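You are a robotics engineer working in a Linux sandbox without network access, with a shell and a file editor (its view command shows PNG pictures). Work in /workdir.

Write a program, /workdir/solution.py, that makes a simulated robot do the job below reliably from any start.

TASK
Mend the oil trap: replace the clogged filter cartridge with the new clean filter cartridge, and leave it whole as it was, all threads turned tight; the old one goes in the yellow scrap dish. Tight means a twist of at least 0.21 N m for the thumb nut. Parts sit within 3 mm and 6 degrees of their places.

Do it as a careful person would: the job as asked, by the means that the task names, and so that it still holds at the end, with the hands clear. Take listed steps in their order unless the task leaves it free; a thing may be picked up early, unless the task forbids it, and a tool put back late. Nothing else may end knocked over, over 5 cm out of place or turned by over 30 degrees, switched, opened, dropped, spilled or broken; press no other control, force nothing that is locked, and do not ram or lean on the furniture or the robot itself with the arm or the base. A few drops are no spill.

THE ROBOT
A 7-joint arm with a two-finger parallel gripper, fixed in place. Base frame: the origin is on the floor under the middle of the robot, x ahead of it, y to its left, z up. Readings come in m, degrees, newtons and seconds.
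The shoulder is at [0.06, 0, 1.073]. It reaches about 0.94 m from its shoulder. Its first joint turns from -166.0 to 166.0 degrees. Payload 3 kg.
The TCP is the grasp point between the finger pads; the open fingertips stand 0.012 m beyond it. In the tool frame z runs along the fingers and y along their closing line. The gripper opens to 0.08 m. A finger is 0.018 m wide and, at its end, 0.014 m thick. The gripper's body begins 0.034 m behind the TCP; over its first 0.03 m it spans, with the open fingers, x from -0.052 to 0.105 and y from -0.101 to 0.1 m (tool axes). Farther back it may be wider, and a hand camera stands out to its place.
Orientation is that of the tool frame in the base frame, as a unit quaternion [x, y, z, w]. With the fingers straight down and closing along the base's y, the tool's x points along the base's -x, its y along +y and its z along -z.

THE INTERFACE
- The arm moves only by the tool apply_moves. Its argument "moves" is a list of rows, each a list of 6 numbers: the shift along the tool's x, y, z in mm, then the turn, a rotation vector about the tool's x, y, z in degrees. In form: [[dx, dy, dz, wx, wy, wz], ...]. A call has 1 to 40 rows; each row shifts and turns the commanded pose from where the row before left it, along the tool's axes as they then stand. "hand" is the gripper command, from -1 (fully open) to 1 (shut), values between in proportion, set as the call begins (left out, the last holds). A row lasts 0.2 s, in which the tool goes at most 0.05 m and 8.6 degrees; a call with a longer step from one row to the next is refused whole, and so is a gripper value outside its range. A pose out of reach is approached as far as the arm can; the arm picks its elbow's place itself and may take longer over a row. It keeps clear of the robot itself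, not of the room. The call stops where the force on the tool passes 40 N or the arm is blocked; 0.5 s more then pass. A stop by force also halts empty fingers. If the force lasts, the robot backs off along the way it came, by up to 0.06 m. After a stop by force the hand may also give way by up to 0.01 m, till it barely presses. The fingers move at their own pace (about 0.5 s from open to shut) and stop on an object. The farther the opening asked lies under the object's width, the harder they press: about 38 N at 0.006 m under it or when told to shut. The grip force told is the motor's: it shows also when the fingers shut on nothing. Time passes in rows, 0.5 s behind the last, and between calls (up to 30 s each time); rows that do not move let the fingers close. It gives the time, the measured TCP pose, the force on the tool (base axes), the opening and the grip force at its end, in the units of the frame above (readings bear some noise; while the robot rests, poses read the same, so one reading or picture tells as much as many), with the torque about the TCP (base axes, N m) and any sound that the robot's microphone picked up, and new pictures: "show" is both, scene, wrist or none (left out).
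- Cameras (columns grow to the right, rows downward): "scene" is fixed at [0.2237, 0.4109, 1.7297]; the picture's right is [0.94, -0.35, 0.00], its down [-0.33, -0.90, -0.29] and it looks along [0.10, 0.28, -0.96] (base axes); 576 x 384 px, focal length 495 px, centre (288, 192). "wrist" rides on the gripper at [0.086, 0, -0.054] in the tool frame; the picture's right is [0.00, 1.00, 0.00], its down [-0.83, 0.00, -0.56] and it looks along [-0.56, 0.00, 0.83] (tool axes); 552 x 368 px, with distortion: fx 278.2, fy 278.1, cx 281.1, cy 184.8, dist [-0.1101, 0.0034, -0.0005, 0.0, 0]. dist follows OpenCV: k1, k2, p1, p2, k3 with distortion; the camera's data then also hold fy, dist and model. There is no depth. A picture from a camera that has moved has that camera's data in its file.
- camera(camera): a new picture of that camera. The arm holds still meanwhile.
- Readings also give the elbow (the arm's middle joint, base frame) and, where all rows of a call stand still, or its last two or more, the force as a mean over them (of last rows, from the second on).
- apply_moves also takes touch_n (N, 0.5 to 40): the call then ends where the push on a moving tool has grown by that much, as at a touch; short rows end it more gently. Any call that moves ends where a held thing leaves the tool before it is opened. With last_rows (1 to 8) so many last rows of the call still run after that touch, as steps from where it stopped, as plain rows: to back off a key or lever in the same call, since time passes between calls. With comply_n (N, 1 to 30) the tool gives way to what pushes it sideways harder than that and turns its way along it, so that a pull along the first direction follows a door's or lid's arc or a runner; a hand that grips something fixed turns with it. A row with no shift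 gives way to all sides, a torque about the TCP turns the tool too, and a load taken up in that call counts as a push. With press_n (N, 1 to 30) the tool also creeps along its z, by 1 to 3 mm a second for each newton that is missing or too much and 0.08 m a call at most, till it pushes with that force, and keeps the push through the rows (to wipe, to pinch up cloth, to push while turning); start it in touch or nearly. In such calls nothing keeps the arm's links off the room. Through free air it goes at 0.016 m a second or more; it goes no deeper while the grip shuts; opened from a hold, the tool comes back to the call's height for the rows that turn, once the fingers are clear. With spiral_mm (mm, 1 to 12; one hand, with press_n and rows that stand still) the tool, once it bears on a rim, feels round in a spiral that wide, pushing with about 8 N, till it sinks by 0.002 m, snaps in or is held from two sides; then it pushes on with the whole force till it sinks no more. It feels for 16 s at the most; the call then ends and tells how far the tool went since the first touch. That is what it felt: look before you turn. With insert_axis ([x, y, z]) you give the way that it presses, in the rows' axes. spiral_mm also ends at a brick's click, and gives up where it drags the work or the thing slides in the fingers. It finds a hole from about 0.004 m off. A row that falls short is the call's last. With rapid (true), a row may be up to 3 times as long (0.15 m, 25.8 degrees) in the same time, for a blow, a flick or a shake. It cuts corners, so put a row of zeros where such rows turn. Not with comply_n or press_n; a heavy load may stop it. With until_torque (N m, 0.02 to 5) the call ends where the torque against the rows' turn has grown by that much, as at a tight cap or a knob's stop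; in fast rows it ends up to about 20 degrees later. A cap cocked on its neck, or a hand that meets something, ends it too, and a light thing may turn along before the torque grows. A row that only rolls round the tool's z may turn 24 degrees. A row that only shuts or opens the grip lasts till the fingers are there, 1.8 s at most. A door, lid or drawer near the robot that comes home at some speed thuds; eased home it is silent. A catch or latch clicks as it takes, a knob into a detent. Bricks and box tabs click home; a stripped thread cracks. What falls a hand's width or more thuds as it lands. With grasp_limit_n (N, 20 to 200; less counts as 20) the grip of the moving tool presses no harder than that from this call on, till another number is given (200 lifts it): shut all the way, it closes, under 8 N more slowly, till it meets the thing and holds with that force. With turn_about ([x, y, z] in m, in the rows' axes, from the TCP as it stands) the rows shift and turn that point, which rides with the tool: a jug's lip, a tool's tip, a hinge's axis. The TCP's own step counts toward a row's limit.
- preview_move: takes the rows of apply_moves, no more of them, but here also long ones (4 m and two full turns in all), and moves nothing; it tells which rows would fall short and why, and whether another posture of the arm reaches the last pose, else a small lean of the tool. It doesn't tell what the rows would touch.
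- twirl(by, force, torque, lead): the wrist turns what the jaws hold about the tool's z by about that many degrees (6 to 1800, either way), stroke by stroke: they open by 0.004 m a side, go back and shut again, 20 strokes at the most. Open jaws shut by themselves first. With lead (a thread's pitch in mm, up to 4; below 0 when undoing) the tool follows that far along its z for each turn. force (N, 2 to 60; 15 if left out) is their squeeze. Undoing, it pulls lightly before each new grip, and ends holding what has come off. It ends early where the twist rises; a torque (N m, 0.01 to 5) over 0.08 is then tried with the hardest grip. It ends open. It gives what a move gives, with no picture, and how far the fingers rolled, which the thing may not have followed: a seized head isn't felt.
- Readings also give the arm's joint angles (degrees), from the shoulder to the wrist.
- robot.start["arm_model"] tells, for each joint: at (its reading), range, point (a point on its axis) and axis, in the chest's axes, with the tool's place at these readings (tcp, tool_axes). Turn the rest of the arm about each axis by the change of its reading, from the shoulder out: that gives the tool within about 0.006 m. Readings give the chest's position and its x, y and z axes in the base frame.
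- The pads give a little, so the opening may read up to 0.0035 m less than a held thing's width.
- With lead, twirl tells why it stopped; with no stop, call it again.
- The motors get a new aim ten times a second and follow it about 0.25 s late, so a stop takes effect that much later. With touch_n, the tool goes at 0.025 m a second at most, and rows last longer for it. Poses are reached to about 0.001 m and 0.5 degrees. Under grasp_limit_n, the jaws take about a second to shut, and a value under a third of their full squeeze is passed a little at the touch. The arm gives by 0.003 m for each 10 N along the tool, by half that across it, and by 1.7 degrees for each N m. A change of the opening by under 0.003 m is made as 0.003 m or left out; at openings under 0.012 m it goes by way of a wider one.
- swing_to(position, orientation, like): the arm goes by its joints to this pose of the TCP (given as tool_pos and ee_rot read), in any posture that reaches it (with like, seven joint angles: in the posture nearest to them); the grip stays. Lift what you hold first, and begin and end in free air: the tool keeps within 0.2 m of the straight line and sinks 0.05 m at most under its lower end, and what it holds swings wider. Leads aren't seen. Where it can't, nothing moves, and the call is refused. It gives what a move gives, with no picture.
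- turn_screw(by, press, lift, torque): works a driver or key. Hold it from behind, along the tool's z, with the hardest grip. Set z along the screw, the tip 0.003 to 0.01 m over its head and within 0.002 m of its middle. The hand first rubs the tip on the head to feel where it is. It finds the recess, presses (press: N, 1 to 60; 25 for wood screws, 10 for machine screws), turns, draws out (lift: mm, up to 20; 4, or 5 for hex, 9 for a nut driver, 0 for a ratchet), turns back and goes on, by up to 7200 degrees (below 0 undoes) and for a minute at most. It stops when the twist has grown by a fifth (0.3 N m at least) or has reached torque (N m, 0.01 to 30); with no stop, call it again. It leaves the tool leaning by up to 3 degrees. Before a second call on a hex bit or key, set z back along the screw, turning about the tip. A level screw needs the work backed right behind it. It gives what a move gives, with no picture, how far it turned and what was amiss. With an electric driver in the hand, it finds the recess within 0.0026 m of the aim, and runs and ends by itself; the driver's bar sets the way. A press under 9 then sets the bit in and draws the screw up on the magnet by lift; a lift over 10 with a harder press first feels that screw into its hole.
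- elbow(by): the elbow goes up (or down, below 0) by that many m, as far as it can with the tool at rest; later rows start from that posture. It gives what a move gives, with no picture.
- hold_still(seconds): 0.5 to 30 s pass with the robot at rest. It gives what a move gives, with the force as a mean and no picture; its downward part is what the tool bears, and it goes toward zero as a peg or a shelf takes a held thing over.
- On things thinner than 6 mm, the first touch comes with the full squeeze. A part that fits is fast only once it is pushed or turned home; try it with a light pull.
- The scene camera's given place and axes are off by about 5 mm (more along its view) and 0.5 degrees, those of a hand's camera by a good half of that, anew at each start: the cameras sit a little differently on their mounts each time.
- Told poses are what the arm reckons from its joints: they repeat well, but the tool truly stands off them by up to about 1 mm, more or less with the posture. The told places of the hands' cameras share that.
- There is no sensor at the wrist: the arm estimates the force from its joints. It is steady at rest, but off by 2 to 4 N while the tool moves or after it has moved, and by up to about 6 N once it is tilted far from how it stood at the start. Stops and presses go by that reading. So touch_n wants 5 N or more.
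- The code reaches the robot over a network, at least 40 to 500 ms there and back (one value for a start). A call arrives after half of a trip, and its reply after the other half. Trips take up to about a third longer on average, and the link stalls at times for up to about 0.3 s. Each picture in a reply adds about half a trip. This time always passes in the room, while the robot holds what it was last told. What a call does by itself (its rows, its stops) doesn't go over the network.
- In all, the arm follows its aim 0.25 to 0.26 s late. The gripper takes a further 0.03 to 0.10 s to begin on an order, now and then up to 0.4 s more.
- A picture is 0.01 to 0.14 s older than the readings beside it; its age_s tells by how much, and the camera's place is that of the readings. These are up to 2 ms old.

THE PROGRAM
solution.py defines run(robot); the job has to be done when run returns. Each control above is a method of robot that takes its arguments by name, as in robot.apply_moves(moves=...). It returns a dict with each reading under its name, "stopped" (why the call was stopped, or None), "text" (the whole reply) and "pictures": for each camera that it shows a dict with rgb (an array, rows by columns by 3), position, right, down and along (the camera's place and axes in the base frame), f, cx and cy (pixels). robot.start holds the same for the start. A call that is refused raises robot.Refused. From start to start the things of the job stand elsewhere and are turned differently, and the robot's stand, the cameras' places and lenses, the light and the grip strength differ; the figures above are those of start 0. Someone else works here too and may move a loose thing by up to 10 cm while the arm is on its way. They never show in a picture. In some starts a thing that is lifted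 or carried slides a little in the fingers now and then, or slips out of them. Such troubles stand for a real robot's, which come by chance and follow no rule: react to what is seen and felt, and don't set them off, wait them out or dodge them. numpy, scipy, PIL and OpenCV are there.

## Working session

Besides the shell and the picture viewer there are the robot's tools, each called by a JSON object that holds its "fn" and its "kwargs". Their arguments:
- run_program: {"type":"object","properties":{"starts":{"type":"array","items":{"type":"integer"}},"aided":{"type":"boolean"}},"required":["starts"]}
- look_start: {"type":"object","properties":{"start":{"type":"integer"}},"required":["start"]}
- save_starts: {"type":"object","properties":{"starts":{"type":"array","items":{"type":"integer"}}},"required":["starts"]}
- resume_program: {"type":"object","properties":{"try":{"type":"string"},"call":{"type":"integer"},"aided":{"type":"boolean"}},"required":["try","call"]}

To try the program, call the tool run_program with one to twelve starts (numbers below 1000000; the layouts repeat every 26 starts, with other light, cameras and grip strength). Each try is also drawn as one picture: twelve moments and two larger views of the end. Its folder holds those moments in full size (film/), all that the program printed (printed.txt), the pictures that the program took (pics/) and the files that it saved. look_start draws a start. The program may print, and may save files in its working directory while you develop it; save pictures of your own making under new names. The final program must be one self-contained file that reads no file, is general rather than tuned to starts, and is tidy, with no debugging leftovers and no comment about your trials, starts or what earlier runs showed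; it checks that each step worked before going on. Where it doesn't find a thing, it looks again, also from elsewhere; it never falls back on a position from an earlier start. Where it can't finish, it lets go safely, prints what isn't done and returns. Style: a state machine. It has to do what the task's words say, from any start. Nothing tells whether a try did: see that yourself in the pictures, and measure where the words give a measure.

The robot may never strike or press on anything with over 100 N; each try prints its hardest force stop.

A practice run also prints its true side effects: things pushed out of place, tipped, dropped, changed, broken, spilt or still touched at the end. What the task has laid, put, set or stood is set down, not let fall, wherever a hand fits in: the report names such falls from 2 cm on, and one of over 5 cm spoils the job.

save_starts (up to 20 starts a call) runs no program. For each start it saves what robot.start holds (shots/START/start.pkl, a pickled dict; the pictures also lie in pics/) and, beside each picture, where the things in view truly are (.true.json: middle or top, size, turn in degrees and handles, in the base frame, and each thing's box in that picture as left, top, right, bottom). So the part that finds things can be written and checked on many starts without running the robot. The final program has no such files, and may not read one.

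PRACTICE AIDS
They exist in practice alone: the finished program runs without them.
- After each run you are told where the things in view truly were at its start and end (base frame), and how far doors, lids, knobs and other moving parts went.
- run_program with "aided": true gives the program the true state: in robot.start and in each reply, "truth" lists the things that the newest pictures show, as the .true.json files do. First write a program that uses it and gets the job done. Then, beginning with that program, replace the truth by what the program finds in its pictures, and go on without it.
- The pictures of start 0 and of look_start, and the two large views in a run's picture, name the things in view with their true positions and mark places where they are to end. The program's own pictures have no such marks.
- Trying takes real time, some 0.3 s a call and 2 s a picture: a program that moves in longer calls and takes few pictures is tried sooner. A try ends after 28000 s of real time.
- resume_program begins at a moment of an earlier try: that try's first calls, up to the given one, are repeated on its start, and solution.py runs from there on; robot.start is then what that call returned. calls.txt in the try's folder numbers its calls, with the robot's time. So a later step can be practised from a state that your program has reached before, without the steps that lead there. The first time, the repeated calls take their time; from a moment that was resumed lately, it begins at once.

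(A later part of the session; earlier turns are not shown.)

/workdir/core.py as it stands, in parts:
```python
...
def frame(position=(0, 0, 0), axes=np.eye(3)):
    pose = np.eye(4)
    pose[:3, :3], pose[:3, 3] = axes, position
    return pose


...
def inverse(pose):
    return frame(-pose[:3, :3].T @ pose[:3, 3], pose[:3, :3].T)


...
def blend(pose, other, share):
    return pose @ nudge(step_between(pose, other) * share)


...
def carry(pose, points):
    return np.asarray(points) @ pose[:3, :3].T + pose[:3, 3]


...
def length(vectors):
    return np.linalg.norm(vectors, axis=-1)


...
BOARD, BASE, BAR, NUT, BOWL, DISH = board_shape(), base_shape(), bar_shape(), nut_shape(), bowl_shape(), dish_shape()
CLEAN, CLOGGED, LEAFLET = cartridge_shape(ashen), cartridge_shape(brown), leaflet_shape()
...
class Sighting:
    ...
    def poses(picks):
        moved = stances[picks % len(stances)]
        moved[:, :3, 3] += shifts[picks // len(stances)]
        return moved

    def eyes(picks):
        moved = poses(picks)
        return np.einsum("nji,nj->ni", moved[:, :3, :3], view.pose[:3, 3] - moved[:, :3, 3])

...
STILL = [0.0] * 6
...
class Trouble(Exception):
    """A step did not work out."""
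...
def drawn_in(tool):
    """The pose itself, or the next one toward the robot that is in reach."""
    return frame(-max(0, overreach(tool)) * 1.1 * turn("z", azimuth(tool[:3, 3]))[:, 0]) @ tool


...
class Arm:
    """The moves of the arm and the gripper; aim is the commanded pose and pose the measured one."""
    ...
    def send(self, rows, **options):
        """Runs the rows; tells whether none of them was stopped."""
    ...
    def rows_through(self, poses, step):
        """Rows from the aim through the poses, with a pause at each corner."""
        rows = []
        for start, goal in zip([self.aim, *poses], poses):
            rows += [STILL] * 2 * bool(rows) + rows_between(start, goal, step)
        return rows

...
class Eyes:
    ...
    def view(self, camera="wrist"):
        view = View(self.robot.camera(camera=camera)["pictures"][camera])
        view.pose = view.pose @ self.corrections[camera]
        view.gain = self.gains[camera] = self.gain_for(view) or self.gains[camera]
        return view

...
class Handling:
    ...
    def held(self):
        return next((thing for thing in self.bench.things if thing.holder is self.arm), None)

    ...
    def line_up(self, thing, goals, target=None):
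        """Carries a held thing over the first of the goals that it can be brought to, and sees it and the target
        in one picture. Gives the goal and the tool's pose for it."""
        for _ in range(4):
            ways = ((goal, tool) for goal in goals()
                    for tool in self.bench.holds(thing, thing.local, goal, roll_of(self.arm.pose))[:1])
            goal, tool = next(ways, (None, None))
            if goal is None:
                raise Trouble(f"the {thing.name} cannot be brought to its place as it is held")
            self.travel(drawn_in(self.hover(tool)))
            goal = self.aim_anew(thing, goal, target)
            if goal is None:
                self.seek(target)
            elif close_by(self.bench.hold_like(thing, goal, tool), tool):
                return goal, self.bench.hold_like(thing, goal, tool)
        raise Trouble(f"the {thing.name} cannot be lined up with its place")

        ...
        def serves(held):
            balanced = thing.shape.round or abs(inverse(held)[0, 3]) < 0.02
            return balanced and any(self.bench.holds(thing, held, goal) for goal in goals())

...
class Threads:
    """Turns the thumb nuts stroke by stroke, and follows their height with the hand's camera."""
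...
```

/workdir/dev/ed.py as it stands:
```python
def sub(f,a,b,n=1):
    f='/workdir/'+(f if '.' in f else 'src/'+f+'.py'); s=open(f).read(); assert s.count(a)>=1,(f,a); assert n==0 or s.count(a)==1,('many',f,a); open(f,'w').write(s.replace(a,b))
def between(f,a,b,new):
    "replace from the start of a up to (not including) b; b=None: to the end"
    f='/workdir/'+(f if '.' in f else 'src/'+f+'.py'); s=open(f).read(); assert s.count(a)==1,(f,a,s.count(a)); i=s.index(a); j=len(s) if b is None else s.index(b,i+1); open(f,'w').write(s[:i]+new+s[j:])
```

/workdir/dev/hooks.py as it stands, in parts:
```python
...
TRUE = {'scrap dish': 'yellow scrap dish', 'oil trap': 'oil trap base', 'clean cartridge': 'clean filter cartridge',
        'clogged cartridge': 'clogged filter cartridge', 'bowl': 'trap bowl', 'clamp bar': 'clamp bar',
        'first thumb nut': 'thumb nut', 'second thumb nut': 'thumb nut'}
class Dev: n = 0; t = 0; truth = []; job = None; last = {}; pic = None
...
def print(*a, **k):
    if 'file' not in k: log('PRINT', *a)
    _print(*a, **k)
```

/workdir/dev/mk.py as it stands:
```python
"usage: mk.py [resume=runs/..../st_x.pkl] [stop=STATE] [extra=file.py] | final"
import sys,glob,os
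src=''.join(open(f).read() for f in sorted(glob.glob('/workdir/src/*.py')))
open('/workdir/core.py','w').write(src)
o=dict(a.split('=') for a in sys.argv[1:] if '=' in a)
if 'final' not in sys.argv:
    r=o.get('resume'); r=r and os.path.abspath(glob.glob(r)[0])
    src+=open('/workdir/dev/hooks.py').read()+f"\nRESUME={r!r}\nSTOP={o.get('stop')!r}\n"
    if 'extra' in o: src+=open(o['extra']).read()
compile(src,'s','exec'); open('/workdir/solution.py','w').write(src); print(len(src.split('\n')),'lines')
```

View /tmp/a.png

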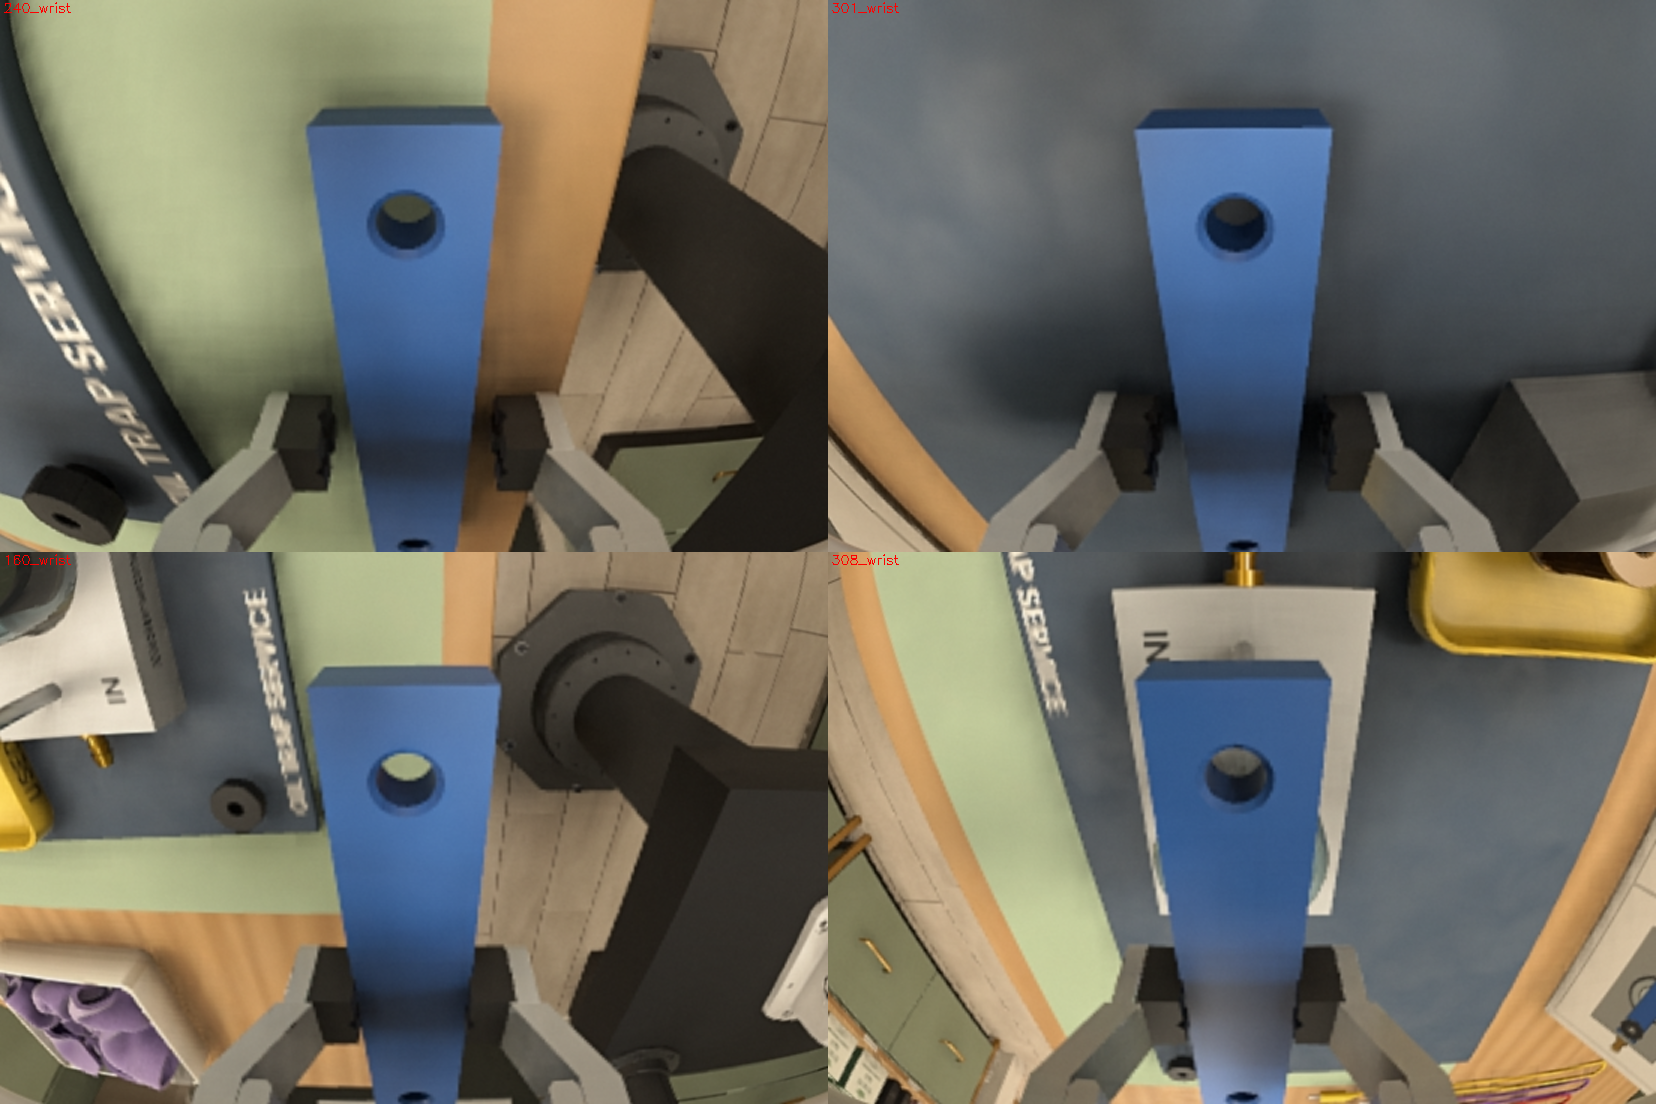

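```bash
cd /workdir && python3 - <<'E'
import sys; sys.path.insert(0,'dev')
from ed import *
sub('h_hand','''        for _ in range(4):
            if serves(''','''        for _ in range(5):
            if serves(''')
E
cat > dev/drop2.py <<'E'

# practice only: lets go during carries, to exercise the recovery; the nuts are only set on, not screwed down
DROPS=[]; _go=Arm.go; RNG=[]
def go(s,*poses,step=0.035):
    job=Dev.job; held=job.handling.held; b=job.bench
    if not RNG: RNG.append(np.random.default_rng(int(abs(sum(job.robot.start['joint angles']))*10)+int(job.robot.start['pictures']['scene']['rgb'].sum())%9973))
    rng=RNG[0]
    if held and held is not b.trap and job.state is job.step and len(DROPS)<6 and job.step not in DROPS:
        rows=s.rows_through(poses,step)
        if len(rows)>6 and len(poses)>1 and rng.random()<{NUT:0.35,BAR:0.75,BOWL:0.15,CLOGGED:0.7,CLEAN:0.4}[held.shape]:
            DROPS.append(job.step); _go(s,poses[0]); here=s.aim
            goal=blend(here,frame(poses[-1][:3,3],here[:3,:3]),rng.choice([0,rng.uniform(0,1),rng.uniform(0,1)]) if held is not b.clogged else rng.uniform(0.5,1))
            with suppress(Trouble): _go(s,drawn_in(goal))
            a=rng.uniform(0,6.28); t=rng.uniform(0,7 if held.shape in (NUT,BAR) else 3)
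            tilt=[0,0,0,t*np.cos(a),t*np.sin(a)*(0.5 if held.shape is BAR else 1),0]
            s.send([tilt]*3); s.send([STILL],hand=-1); job.robot.hold_still(seconds=2); job.eyes.view('scene')
            I=inverse(b.trap.pose)
            print('DROPPED',held.name,'over',(carry(I,held.middle)*1e3).round(),'->',*[f"{(carry(I,t['centre'])*1e3).round()} tilt {t['tilt']}" for t in Dev.truth if t['name']==TRUE[held.name]])
            s.send([[-x for x in tilt]]*3); raise Trouble('let go')
    return _go(s,*poses,step=step)
Arm.go=go
_down=Threads.run_down
def run_down(s,nut,h):
    if any(t['name']=='thumb nut' and t['tilt']>90 and length(nut.middle-t['centre'])<0.02 for t in Dev.truth): print('FLIPPED NUT'); _down(s,nut,h)
Threads.run_down=run_down
E
python3 dev/mk.py stop=TIGHTEN extra=dev/drop2.py
```

```text
2336 lines
```

{"fn": "run_program", "kwargs": {"starts": [400,401,402,403,404,405,406,407], "aided": true}}

```text
start 400: the program ran to its end; ended at 401 s after 184 calls; force stops 0; side effects: trap worn was dropped, not set down; picture: runs/068_start400/film.png
truly, at the start (base frame, m): oil trap base middle [0.282, 0.757, 0.787], turned 31.0 degrees; clean filter cartridge middle [0.184, 0.624, 0.753], turned -13.0 degrees; trap bowl middle [0.282, 0.757, 0.788], turned 31.0 degrees; clamp bar middle [0.282, 0.757, 0.827], turned 31.0 degrees; thumb nut middle [0.234, 0.728, 0.84], turned 31.0 degrees; thumb nut middle [0.33, 0.785, 0.84], turned 31.0 degrees; clogged filter cartridge middle [0.282, 0.757, 0.78], turned 31.0 degrees; yellow scrap dish top [0.047, 0.761, 0.732], turned -124.0 degrees; parts board middle [0.147, 0.701, 0.727], turned 3.0 degrees
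truly, at the end (base frame, m): oil trap base middle [0.261, 0.728, 0.787], turned 6.0 degrees; clean filter cartridge middle [0.184, 0.624, 0.753], turned -13.0 degrees; trap bowl middle [0.089, 0.6, 0.761], turned 19.0 degrees; clamp bar middle [-0.062, 0.689, 0.734], turned -75.0 degrees; thumb nut middle [0.259, 0.588, 0.735], turned 125.0 degrees; thumb nut middle [-0.032, 0.569, 0.735], turned -86.0 degrees; clogged filter cartridge middle [0.066, 0.898, 0.739], turned 155.0 degrees; yellow scrap dish top [0.047, 0.761, 0.732], turned -124.0 degrees; scrap dish middle [0.047, 0.761, 0.74], turned -124.0 degrees; parts board middle [0.148, 0.701, 0.727], turned 3.0 degrees; oil trap leaflet middle [0.123, 1.037, 0.853], turned 12.0 degrees; purple face towel middle [-0.276, 0.8, 0.743], its own corners [[-0.354, 0.728, 0.728], [-0.197, 0.722, 0.739], [-0.205, 0.864, 0.753], [-0.332, 0.816, 0.763]], 29% lying open; white towel dish middle [-0.275, 0.8, 0.74], turned 0.0 degrees
DROPPED clogged cartridge over [-138.   38.  166.] -> [-177.  190.   11.] tilt 90
Trying to put the clogged cartridge in the scrap dish: let go.
Trying to put the clogged cartridge in the scrap dish: the hand cannot get at the clogged cartridge.
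Trying to put the clogged cartridge in the scrap dish: the hand cannot get at the clogged cartridge.
Trying to put the clogged cartridge in the scrap dish: the hand cannot get at the clogged cartridge.
Trying to put the clogged cartridge in the scrap dish: the hand cannot get at the clogged cartridge.
Not done: put the clogged cartridge in the scrap dish; fit the clean cartridge; fit the bowl; fit the clamp bar; screw on the thumb nuts; tighten the thumb nuts; put the trap back; check the work.
calls 184 sim 401s real 555s cpu 54s

start 401: the program ran to its end; ended at 538 s after 208 calls; force stops 0; side effects: none; picture: runs/068_start401/film.png
truly, at the start (base frame, m): oil trap base middle [0.457, 0.556, 0.787], turned -21.0 degrees; clean filter cartridge middle [0.708, 0.581, 0.753], turned -162.0 degrees; trap bowl middle [0.457, 0.556, 0.788], turned -21.0 degrees; clamp bar middle [0.457, 0.556, 0.827], turned -21.0 degrees; thumb nut middle [0.405, 0.576, 0.84], turned -21.0 degrees; thumb nut middle [0.509, 0.536, 0.84], turned -21.0 degrees; clogged filter cartridge middle [0.457, 0.556, 0.78], turned -21.0 degrees; yellow scrap dish top [0.27, 0.685, 0.732], turned 0.0 degrees; purple face towel middle [0.024, 0.7, 0.743], its own corners [[-0.054, 0.628, 0.728], [0.103, 0.622, 0.739], [0.095, 0.764, 0.753], [-0.032, 0.716, 0.763]], 29% lying open; white towel dish middle [0.025, 0.7, 0.74], turned 0.0 degrees
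truly, at the end (base frame, m): oil trap base middle [0.457, 0.556, 0.787], turned -21.0 degrees; clean filter cartridge middle [0.744, 0.754, 0.739], turned -160.0 degrees; trap bowl middle [0.457, 0.556, 0.788], turned -21.0 degrees; clamp bar middle [0.457, 0.556, 0.827], turned -21.0 degrees; thumb nut middle [0.405, 0.576, 0.84], turned -21.0 degrees; thumb nut middle [0.509, 0.536, 0.84], turned -21.0 degrees; clogged filter cartridge middle [0.457, 0.556, 0.78], turned -21.0 degrees; yellow scrap dish top [0.27, 0.685, 0.732], turned 0.0 degrees; yellow toner plug middle [0.786, 0.643, 0.726], turned -178.0 degrees; parts board middle [0.46, 0.605, 0.727], turned 0.0 degrees; purple toner plug middle [0.827, 0.642, 0.726], turned -180.0 degrees; red toner plug middle [0.869, 0.642, 0.726], turned -180.0 degrees; yellow toner plug middle [0.805, 0.702, 0.726], turned -180.0 degrees; purple toner plug middle [0.848, 0.702, 0.726], turned -180.0 degrees; orange toner plug middle [0.912, 0.642, 0.726], turned -180.0 degrees; red toner plug middle [0.89, 0.702, 0.726], turned -180.0 degrees
DROPPED clean cartridge over [208.  85. 166.] -> [197. 289.  11.] tilt 90
Trying to stand the clean cartridge within reach: let go.
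Trying to stand the clean cartridge within reach: the clean cartridge does not come to stand.
Trying to stand the clean cartridge within reach: the clean cartridge does not come to stand.
Trying to stand the clean cartridge within reach: the clean cartridge does not come to stand.
Trying to stand the clean cartridge within reach: the clean cartridge does not come to stand.
Not done: stand the clean cartridge within reach; bring the trap within reach; take off the thumb nuts; take off the clamp bar; take off the bowl; put the clogged cartridge in the scrap dish; fit the clean cartridge; fit the bowl; fit the clamp bar; screw on the thumb nuts; tighten the thumb nuts; put the trap back; check the work.
calls 208 sim 538s real 508s cpu 134s

start 402: the program ran to its end; ended at 1141 s after 529 calls; force stops 0; side effects: none; picture: runs/068_start402/film.png
truly, at the start (base frame, m): oil trap base middle [0.783, 0.106, 0.787], turned -42.0 degrees; clean filter cartridge middle [0.764, -0.022, 0.753], turned 145.0 degrees; trap bowl middle [0.783, 0.106, 0.788], turned -42.0 degrees; clamp bar middle [0.783, 0.106, 0.827], turned -42.0 degrees; thumb nut middle [0.742, 0.144, 0.84], turned -42.0 degrees; thumb nut middle [0.825, 0.069, 0.84], turned -42.0 degrees; clogged filter cartridge middle [0.783, 0.106, 0.78], turned -42.0 degrees; yellow scrap dish top [0.603, 0.283, 0.732], turned -110.0 degrees; purple face towel middle [0.371, 0.549, 0.743], its own corners [[0.265, 0.553, 0.728], [0.371, 0.438, 0.739], [0.466, 0.543, 0.753], [0.343, 0.6, 0.763]], 29% lying open; white towel dish middle [0.371, 0.548, 0.74], turned -45.0 degrees
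truly, at the end (base frame, m): oil trap base middle [0.784, 0.108, 0.787], turned -40.0 degrees; clean filter cartridge middle [0.784, 0.108, 0.78], turned -124.0 degrees; trap bowl middle [0.784, 0.107, 0.788], turned 9.0 degrees; clamp bar middle [0.784, 0.108, 0.827], turned 140.0 degrees; thumb nut middle [0.684, 0.255, 0.735], turned 105.0 degrees; thumb nut middle [0.826, 0.072, 0.848], turned -164.0 degrees; clogged filter cartridge middle [0.603, 0.301, 0.751], turned -89.0 degrees; yellow scrap dish top [0.603, 0.284, 0.732], turned -110.0 degrees; scrap dish middle [0.603, 0.284, 0.74], turned -110.0 degrees; oil trap leaflet middle [0.854, 0.398, 0.853], turned -43.0 degrees; parts board middle [0.639, 0.164, 0.727], turned -45.0 degrees; purple face towel middle [0.371, 0.549, 0.743], its own corners [[0.265, 0.553, 0.728], [0.371, 0.438, 0.739], [0.466, 0.543, 0.753], [0.343, 0.6, 0.763]], 29% lying open; white towel dish middle [0.371, 0.548, 0.74], turned -45.0 degrees
DROPPED clamp bar over [-70. -43. 146.] -> [-70. -43.  40.] tilt 0
Trying to take off the clamp bar: let go.
DROPPED clogged cartridge over [-132.    6.  165.] -> [-111.  -37.   19.] tilt 90
Trying to put the clogged cartridge in the scrap dish: let go.
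Trying to fit the clean cartridge: the arm did not get where it was sent (stopped in row 7: the held thing left the tool; the commanded pose is now the measured one).
DROPPED clean cartridge over [ 26. -42. 165.] -> [  1. -98.  19.] tilt 90
Trying to fit the clean cartridge: let go.
DROPPED clamp bar over [-172. -107.  147.] -> [-172. -108.    6.] tilt 0
Trying to fit the clamp bar: let go.
DROPPED first thumb nut over [-80. -13. 148.] -> [-89. -36.  11.] tilt 40 [ 56.  -0. 120.] tilt 0
Trying to screw on the thumb nuts: let go.
Trying to screw on the thumb nuts: the first thumb nut has not gone home, and is to be gripped afresh.
Trying to screw on the thumb nuts: the first thumb nut has slipped out of the fingers.
Trying to screw on the thumb nuts: the hand cannot get at the first thumb nut.
Trying to screw on the thumb nuts: the hand cannot get at the first thumb nut.
Not done: screw on the thumb nuts; tighten the thumb nuts; put the trap back; check the work.
calls 529 sim 1140s real 1371s cpu 233s

start 403: the program ran to its end; ended at 1299 s after 543 calls; force stops 0; side effects: trap nut1 on the floor; trap yoke was dropped, not set down; trap bowl was dropped, not set down; picture: runs/068_start403/film.png
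truly, at the start (base frame, m): oil trap base middle [0.456, 0.605, 0.787], turned -7.0 degrees; clean filter cartridge middle [0.607, 0.562, 0.753], turned 125.0 degrees; trap bowl middle [0.456, 0.605, 0.788], turned -7.0 degrees; clamp bar middle [0.456, 0.605, 0.827], turned -7.0 degrees; thumb nut middle [0.401, 0.612, 0.84], turned -7.0 degrees; thumb nut middle [0.512, 0.598, 0.84], turned -7.0 degrees; clogged filter cartridge middle [0.456, 0.605, 0.78], turned -7.0 degrees; yellow scrap dish top [0.251, 0.696, 0.732], turned -4.0 degrees; parts board middle [0.435, 0.602, 0.727], turned -4.0 degrees; scrap dish middle [0.251, 0.696, 0.74], turned -4.0 degrees
truly, at the end (base frame, m): oil trap base middle [0.456, 0.606, 0.787], turned -7.0 degrees; clean filter cartridge middle [0.456, 0.606, 0.78], turned 115.0 degrees; trap bowl middle [0.456, 0.605, 0.788], turned 56.0 degrees; clamp bar middle [0.456, 0.606, 0.827], turned 174.0 degrees; clogged filter cartridge middle [0.254, 0.697, 0.757], turned 6.0 degrees; yellow toner plug middle [0.734, 0.642, 0.726], turned -180.0 degrees; parts board middle [0.434, 0.602, 0.727], turned -4.0 degrees; purple toner plug middle [0.777, 0.642, 0.726], turned -180.0 degrees; yellow toner plug middle [0.756, 0.702, 0.726], turned 180.0 degrees; red toner plug middle [0.819, 0.642, 0.726], turned -180.0 degrees; purple toner plug middle [0.798, 0.702, 0.726], turned 180.0 degrees; orange toner plug middle [0.862, 0.642, 0.726], turned -180.0 degrees; red toner plug middle [0.84, 0.702, 0.726], turned 180.0 degrees; blue toner plug middle [0.904, 0.642, 0.726], turned -180.0 degrees; orange toner plug middle [0.883, 0.702, 0.726], turned 180.0 degrees; yellow toner lead middle [0.744, 0.843, 0.722]
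DROPPED second thumb nut over [ -4. -12. 148.] ->
Trying to take off the thumb nuts: let go.
DROPPED clamp bar over [ 28. -69. 146.] -> [ 27. -64.   6.] tilt 0
Trying to take off the clamp bar: let go.
Trying to put the clogged cartridge in the scrap dish: the arm did not get where it was sent (stopped in row 3: the held thing left the tool; the commanded pose is now the measured one).
DROPPED clean cartridge over [154. -26. 165.] -> [154. -27.  25.] tilt 0
Trying to fit the clean cartridge: let go.
DROPPED bowl over [-117. -107.  173.] -> [-116. -107.   33.] tilt 0
Trying to fit the bowl: let go.
Trying to fit the bowl: the arm did not get where it was sent (stopped in row 6: the held thing left the tool; the commanded pose is now the measured one).
DROPPED clamp bar over [ 36. -95. 147.] -> [ 40. -80.   6.] tilt 0
Trying to fit the clamp bar: let go.
Trying to screw on the thumb nuts: the hand cannot get at the second thumb nut.
Trying to screw on the thumb nuts: the hand cannot get at the second thumb nut.
Trying to screw on the thumb nuts: the hand cannot get at the second thumb nut.
Trying to screw on the thumb nuts: the hand cannot get at the second thumb nut.
Trying to screw on the thumb nuts: the hand cannot get at the second thumb nut.
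Not done: screw on the thumb nuts; tighten the thumb nuts; put the trap back; check the work.
calls 543 sim 1299s real 1479s cpu 307s

start 404: the program ran to its end; ended at 729 s after 329 calls; force stops 0; side effects: trap worn was dropped, not set down; picture: runs/068_start404/film.png
truly, at the start (base frame, m): oil trap base middle [0.289, 0.762, 0.787], turned 25.0 degrees; clean filter cartridge middle [0.465, 0.68, 0.753], turned 125.0 degrees; trap bowl middle [0.289, 0.762, 0.788], turned 25.0 degrees; clamp bar middle [0.289, 0.762, 0.827], turned 25.0 degrees; thumb nut middle [0.238, 0.738, 0.84], turned 25.0 degrees; thumb nut middle [0.34, 0.785, 0.84], turned 25.0 degrees; clogged filter cartridge middle [0.289, 0.762, 0.78], turned 25.0 degrees; yellow scrap dish top [0.07, 0.785, 0.732], turned 0.0 degrees; purple face towel middle [-0.176, 0.8, 0.743], its own corners [[-0.254, 0.728, 0.728], [-0.097, 0.722, 0.739], [-0.105, 0.864, 0.753], [-0.232, 0.816, 0.763]], 29% lying open; white towel dish middle [-0.175, 0.8, 0.74], turned 0.0 degrees
truly, at the end (base frame, m): oil trap base middle [0.281, 0.72, 0.787], turned 8.0 degrees; clean filter cartridge middle [0.281, 0.72, 0.78], turned 140.0 degrees; trap bowl middle [0.281, 0.72, 0.788], turned 59.0 degrees; clamp bar middle [0.308, 0.582, 0.734], turned 0.0 degrees; thumb nut middle [0.049, 0.592, 0.735], turned -96.0 degrees; thumb nut middle [0.476, 0.773, 0.735], turned -107.0 degrees; clogged filter cartridge middle [0.07, 0.784, 0.757], turned 9.0 degrees; yellow scrap dish top [0.07, 0.785, 0.732], turned 0.0 degrees; parts board middle [0.26, 0.705, 0.727], turned 0.0 degrees; scrap dish middle [0.07, 0.785, 0.74], turned 0.0 degrees
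DROPPED second thumb nut over [ 78. -26. 149.] -> [-249.  -89.    7.] tilt 0 [201.  22.   7.] tilt 180
Trying to take off the thumb nuts: let go.
DROPPED clogged cartridge over [-188.   88.  166.] -> [-191.  122.   29.] tilt 0
Trying to put the clogged cartridge in the scrap dish: let go.
DROPPED clean cartridge over [ 27. -10. 165.] -> [ 28. -12.  59.] tilt 0
Trying to fit the clean cartridge: let go.
DROPPED clamp bar over [ 11. -80. 147.] -> [  5. -79.   6.] tilt 0
Trying to fit the clamp bar: let go.
Trying to fit the clamp bar: the clamp bar cannot be brought to its place as it is held.
Trying to fit the clamp bar: the clamp bar cannot be brought to its place as it is held.
Trying to fit the clamp bar: the clamp bar cannot be brought to its place as it is held.
Trying to fit the clamp bar: the clamp bar cannot be brought to its place as it is held.
Not done: fit the clamp bar; screw on the thumb nuts; tighten the thumb nuts; put the trap back; check the work.
calls 329 sim 729s real 928s cpu 157s

start 405: the program ran to its end; ended at 362 s after 172 calls; force stops 0; side effects: none; picture: runs/068_start405/film.png
truly, at the start (base frame, m): oil trap base middle [0.358, 0.683, 0.787], turned -14.0 degrees; clean filter cartridge middle [0.287, 0.541, 0.753], turned -119.0 degrees; trap bowl middle [0.358, 0.683, 0.788], turned -14.0 degrees; clamp bar middle [0.358, 0.683, 0.827], turned -14.0 degrees; thumb nut middle [0.304, 0.697, 0.84], turned -14.0 degrees; thumb nut middle [0.412, 0.669, 0.84], turned -14.0 degrees; clogged filter cartridge middle [0.358, 0.683, 0.78], turned -14.0 degrees; yellow scrap dish top [0.158, 0.685, 0.732], turned 171.0 degrees; purple face towel middle [-0.176, 0.7, 0.743], its own corners [[-0.254,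 0.628, 0.728], [-0.097, 0.622, 0.739], [-0.105, 0.764, 0.753], [-0.232, 0.716, 0.763]], 29% lying open; white towel dish middle [-0.175, 0.7, 0.74], turned 0.0 degrees
truly, at the end (base frame, m): oil trap base middle [0.358, 0.683, 0.787], turned -15.0 degrees; clean filter cartridge middle [0.287, 0.541, 0.753], turned -119.0 degrees; trap bowl middle [0.359, 0.683, 0.788], turned -15.0 degrees; clamp bar middle [0.045, 0.553, 0.734], turned -90.0 degrees; thumb nut middle [0.04, 0.584, 0.747], turned 135.0 degrees; thumb nut middle [0.475, 0.482, 0.735], turned -152.0 degrees; clogged filter cartridge middle [0.358, 0.683, 0.78], turned -15.0 degrees; yellow scrap dish top [0.158, 0.685, 0.732], turned 171.0 degrees; scrap dish middle [0.158, 0.685, 0.74], turned 171.0 degrees; parts board middle [0.262, 0.613, 0.727], turned -2.0 degrees; purple face towel middle [-0.176, 0.7, 0.743], its own corners [[-0.254, 0.628, 0.728], [-0.097, 0.622, 0.739], [-0.105, 0.764, 0.753], [-0.232, 0.716, 0.763]], 29% lying open; white towel dish middle [-0.175, 0.7, 0.74], turned 0.0 degrees
DROPPED first thumb nut over [-42.  -8. 149.] -> [-40.  -6. 115.] tilt 19 [ 56.  -0. 112.] tilt 0
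Trying to take off the thumb nuts: let go.
DROPPED clamp bar over [ -0.  -1. 146.] -> [ 1. -0. 99.] tilt 0
Trying to take off the clamp bar: let go.
Trying to take off the bowl: the hand cannot get at the bowl.
Trying to take off the bowl: the hand cannot get at the bowl.
Trying to take off the bowl: the hand cannot get at the bowl.
Trying to take off the bowl: the hand cannot get at the bowl.
Trying to take off the bowl: the hand cannot get at the bowl.
Not done: take off the bowl; put the clogged cartridge in the scrap dish; fit the clean cartridge; fit the bowl; fit the clamp bar; screw on the thumb nuts; tighten the thumb nuts; put the trap back; check the work.
calls 172 sim 362s real 564s cpu 68s

start 406: the program ran to its end; ended at 743 s after 382 calls; force stops 0; side effects: none; picture: runs/068_start406/film.png
truly, at the start (base frame, m): oil trap base middle [0.271, 0.58, 0.787], turned 6.0 degrees; clean filter cartridge middle [0.487, 0.657, 0.753], turned -83.0 degrees; trap bowl middle [0.271, 0.58, 0.788], turned 6.0 degrees; clamp bar middle [0.271, 0.58, 0.827], turned 6.0 degrees; thumb nut middle [0.216, 0.574, 0.84], turned 6.0 degrees; thumb nut middle [0.327, 0.586, 0.84], turned 6.0 degrees; clogged filter cartridge middle [0.271, 0.58, 0.78], turned 6.0 degrees; yellow scrap dish top [0.129, 0.736, 0.732], turned -1.0 degrees; parts board middle [0.318, 0.652, 0.727], turned -1.0 degrees
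truly, at the end (base frame, m): oil trap base middle [0.272, 0.58, 0.787], turned 6.0 degrees; clean filter cartridge middle [0.272, 0.58, 0.78], turned -161.0 degrees; trap bowl middle [0.244, 0.825, 0.754], turned 7.0 degrees; clamp bar middle [0.369, 0.712, 0.734], turned -60.0 degrees; thumb nut middle [0.402, 0.536, 0.735], turned -111.0 degrees; thumb nut middle [0.518, 0.521, 0.735], turned -4.0 degrees; clogged filter cartridge middle [0.13, 0.737, 0.757], turned 20.0 degrees; yellow scrap dish top [0.129, 0.736, 0.732], turned -1.0 degrees; parts board middle [0.318, 0.652, 0.727], turned -1.0 degrees; scrap dish middle [0.129, 0.736, 0.74], turned -1.0 degrees; oil trap leaflet middle [0.213, 0.985, 0.853], turned 1.0 degrees
DROPPED first thumb nut over [125. -60. 148.] -> [126. -61.   7.] tilt 0 [ 56.  -3. 112.] tilt 0
Trying to take off the thumb nuts: let go.
DROPPED clamp bar over [ -0.   1. 146.] -> [ 0. -1. 99.] tilt 0
Trying to take off the clamp bar: let go.
DROPPED bowl over [ -1.  59. 173.] -> [ 11. 218.  28.] tilt 88
Trying to take off the bowl: let go.
DROPPED clean cartridge over [ 24.   4. 165.] -> [32. 14. 59.] tilt 0
Trying to fit the clean cartridge: let go.
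Trying to fit the bowl: the hand cannot get at the bowl.
Trying to fit the bowl: the hand cannot get at the bowl.
Trying to fit the bowl: the hand cannot get at the bowl.
Trying to fit the bowl: the hand cannot get at the bowl.
Trying to fit the bowl: the hand cannot get at the bowl.
Not done: fit the bowl; fit the clamp bar; screw on the thumb nuts; tighten the thumb nuts; put the trap back; check the work.
calls 382 sim 743s real 887s cpu 104s

start 407: the program ran to its end; ended at 904 s after 393 calls; force stops 0; side effects: none; picture: runs/068_start407/film.png
truly, at the start (base frame, m): oil trap base middle [0.339, 0.714, 0.787], turned 27.0 degrees; clean filter cartridge middle [0.588, 0.585, 0.753], turned 166.0 degrees; trap bowl middle [0.339, 0.714, 0.788], turned 27.0 degrees; clamp bar middle [0.339, 0.714, 0.827], turned 27.0 degrees; thumb nut middle [0.289, 0.688, 0.84], turned 27.0 degrees; thumb nut middle [0.389, 0.739, 0.84], turned 27.0 degrees; clogged filter cartridge middle [0.339, 0.714, 0.78], turned 27.0 degrees; yellow scrap dish top [0.144, 0.722, 0.732], turned 4.0 degrees
truly, at the end (base frame, m): oil trap base middle [0.329, 0.703, 0.787], turned 3.0 degrees; clean filter cartridge middle [0.329, 0.703, 0.78], turned -31.0 degrees; trap bowl middle [0.33, 0.703, 0.788], turned 38.0 degrees; clamp bar middle [0.329, 0.703, 0.827], turned 3.0 degrees; thumb nut middle [0.385, 0.706, 0.848], turned -114.0 degrees; clogged filter cartridge middle [0.146, 0.722, 0.757], turned 18.0 degrees; yellow scrap dish top [0.144, 0.722, 0.732], turned 4.0 degrees; scrap dish middle [0.144, 0.722, 0.74], turned 4.0 degrees; parts board middle [0.34, 0.656, 0.727], turned 4.0 degrees; oil trap leaflet middle [0.348,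 0.978, 0.853], turned 3.0 degrees; purple face towel middle [-0.076, 0.75, 0.743], its own corners [[-0.154, 0.678, 0.728], [0.003, 0.672, 0.739], [-0.005, 0.814, 0.753], [-0.132, 0.766, 0.763]], 29% lying open; white towel dish middle [-0.075, 0.75, 0.74], turned 0.0 degrees
Trying to take off the thumb nuts: the first thumb nut has slipped out of the fingers.
DROPPED second thumb nut over [  9. -50. 149.] -> [ 119. -166.    7.] tilt 0 [-201. -704. -675.] tilt 180
Trying to take off the thumb nuts: let go.
DROPPED clean cartridge over [ 251. -133.  166.] -> [ 227. -171.   19.] tilt 90
Trying to fit the clean cartridge: let go.
DROPPED clamp bar over [-83. -79. 146.] -> [-94. -85.   6.] tilt 180
Trying to fit the clamp bar: let go.
Trying to screw on the thumb nuts: the hand cannot get at the first thumb nut.
Trying to screw on the thumb nuts: the hand cannot get at the first thumb nut.
Trying to screw on the thumb nuts: the hand cannot get at the first thumb nut.
Trying to screw on the thumb nuts: the hand cannot get at the first thumb nut.
Trying to screw on the thumb nuts: the hand cannot get at the first thumb nut.
Not done: screw on the thumb nuts; tighten the thumb nuts; put the trap back; check the work.
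calls 393 sim 904s real 1241s cpu 147s
```

```bash
cd /workdir && wc -l src/*.py && cat dev/mk.py && cat dev/drop2.py && cat dev/lg
```

```text
   208 src/a_geom.py
   145 src/b_parts.py
   166 src/c_view.py
   145 src/d_find.py
   182 src/e_arm.py
   373 src/f_bench.py
   253 src/g_eyes.py
   351 src/h_hand.py
   122 src/i_nuts.py
   242 src/j_job.py
  2187 total
"usage: mk.py [resume=runs/..../st_x.pkl] [stop=STATE] [extra=file.py] | final"
import sys,glob,os
src=''.join(open(f).read() for f in sorted(glob.glob('/workdir/src/*.py')))
open('/workdir/core.py','w').write(src)
o=dict(a.split('=') for a in sys.argv[1:] if '=' in a)
if 'final' not in sys.argv:
    r=o.get('resume'); r=r and os.path.abspath(glob.glob(r)[0])
    src+=open('/workdir/dev/hooks.py').read()+f"\nRESUME={r!r}\nSTOP={o.get('stop')!r}\n"
    if 'extra' in o: src+=open(o['extra']).read()
compile(src,'s','exec'); open('/workdir/solution.py','w').write(src); print(len(src.split('\n')),'lines')

# practice only: lets go during carries, to exercise the recovery; the nuts are only set on, not screwed down
DROPS=[]; _go=Arm.go; RNG=[]
def go(s,*poses,step=0.035):
    job=Dev.job; held=job.handling.held; b=job.bench
    if not RNG: RNG.append(np.random.default_rng(int(abs(sum(job.robot.start['joint angles']))*10)+int(job.robot.start['pictures']['scene']['rgb'].sum())%9973))
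    rng=RNG[0]
    if held and held is not b.trap and job.state is job.step and len(DROPS)<6 and job.step not in DROPS:
        rows=s.rows_through(poses,step)
        if len(rows)>6 and len(poses)>1 and rng.random()<{NUT:0.35,BAR:0.75,BOWL:0.15,CLOGGED:0.7,CLEAN:0.4}[held.shape]:
            DROPS.append(job.step); _go(s,poses[0]); here=s.aim
            goal=blend(here,frame(poses[-1][:3,3],here[:3,:3]),rng.choice([0,rng.uniform(0,1),rng.uniform(0,1)]) if held is not b.clogged else rng.uniform(0.5,1))
            with suppress(Trouble): _go(s,drawn_in(goal))
            a=rng.uniform(0,6.28); t=rng.uniform(0,7 if held.shape in (NUT,BAR) else 3)
            tilt=[0,0,0,t*np.cos(a),t*np.sin(a)*(0.5 if held.shape is BAR else 1),0]
            s.send([tilt]*3); s.send([STILL],hand=-1); job.robot.hold_still(seconds=2); job.eyes.view('scene')
            I=inverse(b.trap.pose)
            print('DROPPED',held.name,'over',(carry(I,held.middle)*1e3).round(),'->',*[f"{(carry(I,t['centre'])*1e3).round()} tilt {t['tilt']}" for t in Dev.truth if t['name']==TRUE[held.name]])
            s.send([[-x for x in tilt]]*3); raise Trouble('let go')
    return _go(s,*poses,step=step)
Arm.go=go
_down=Threads.run_down
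def run_down(s,nut,h):
    if any(t['name']=='thumb nut' and t['tilt']>90 and length(nut.middle-t['centre'])<0.02 for t in Dev.truth): print('FLIPPED NUT'); _down(s,nut,h)
Threads.run_down=run_down
#!/bin/bash
# lg run from to [all]
awk -v a=$2 -v b=$3 -v all=$4 '{n=substr($1,2)+0} n>=a && n<=b && (all!="" || $3!=".")' /workdir/runs/$1/log.txt | sed -e 's/  */ /g' -e 's/tilt 0.0\/0 //' -e 's/ ([0-9.]*s)$//' -e "s/'grasp_limit_n'/gl/" -e 's/ \[\]$//' -e 's/thumb nut/nut/' | cut -c1-${W:-200}
```

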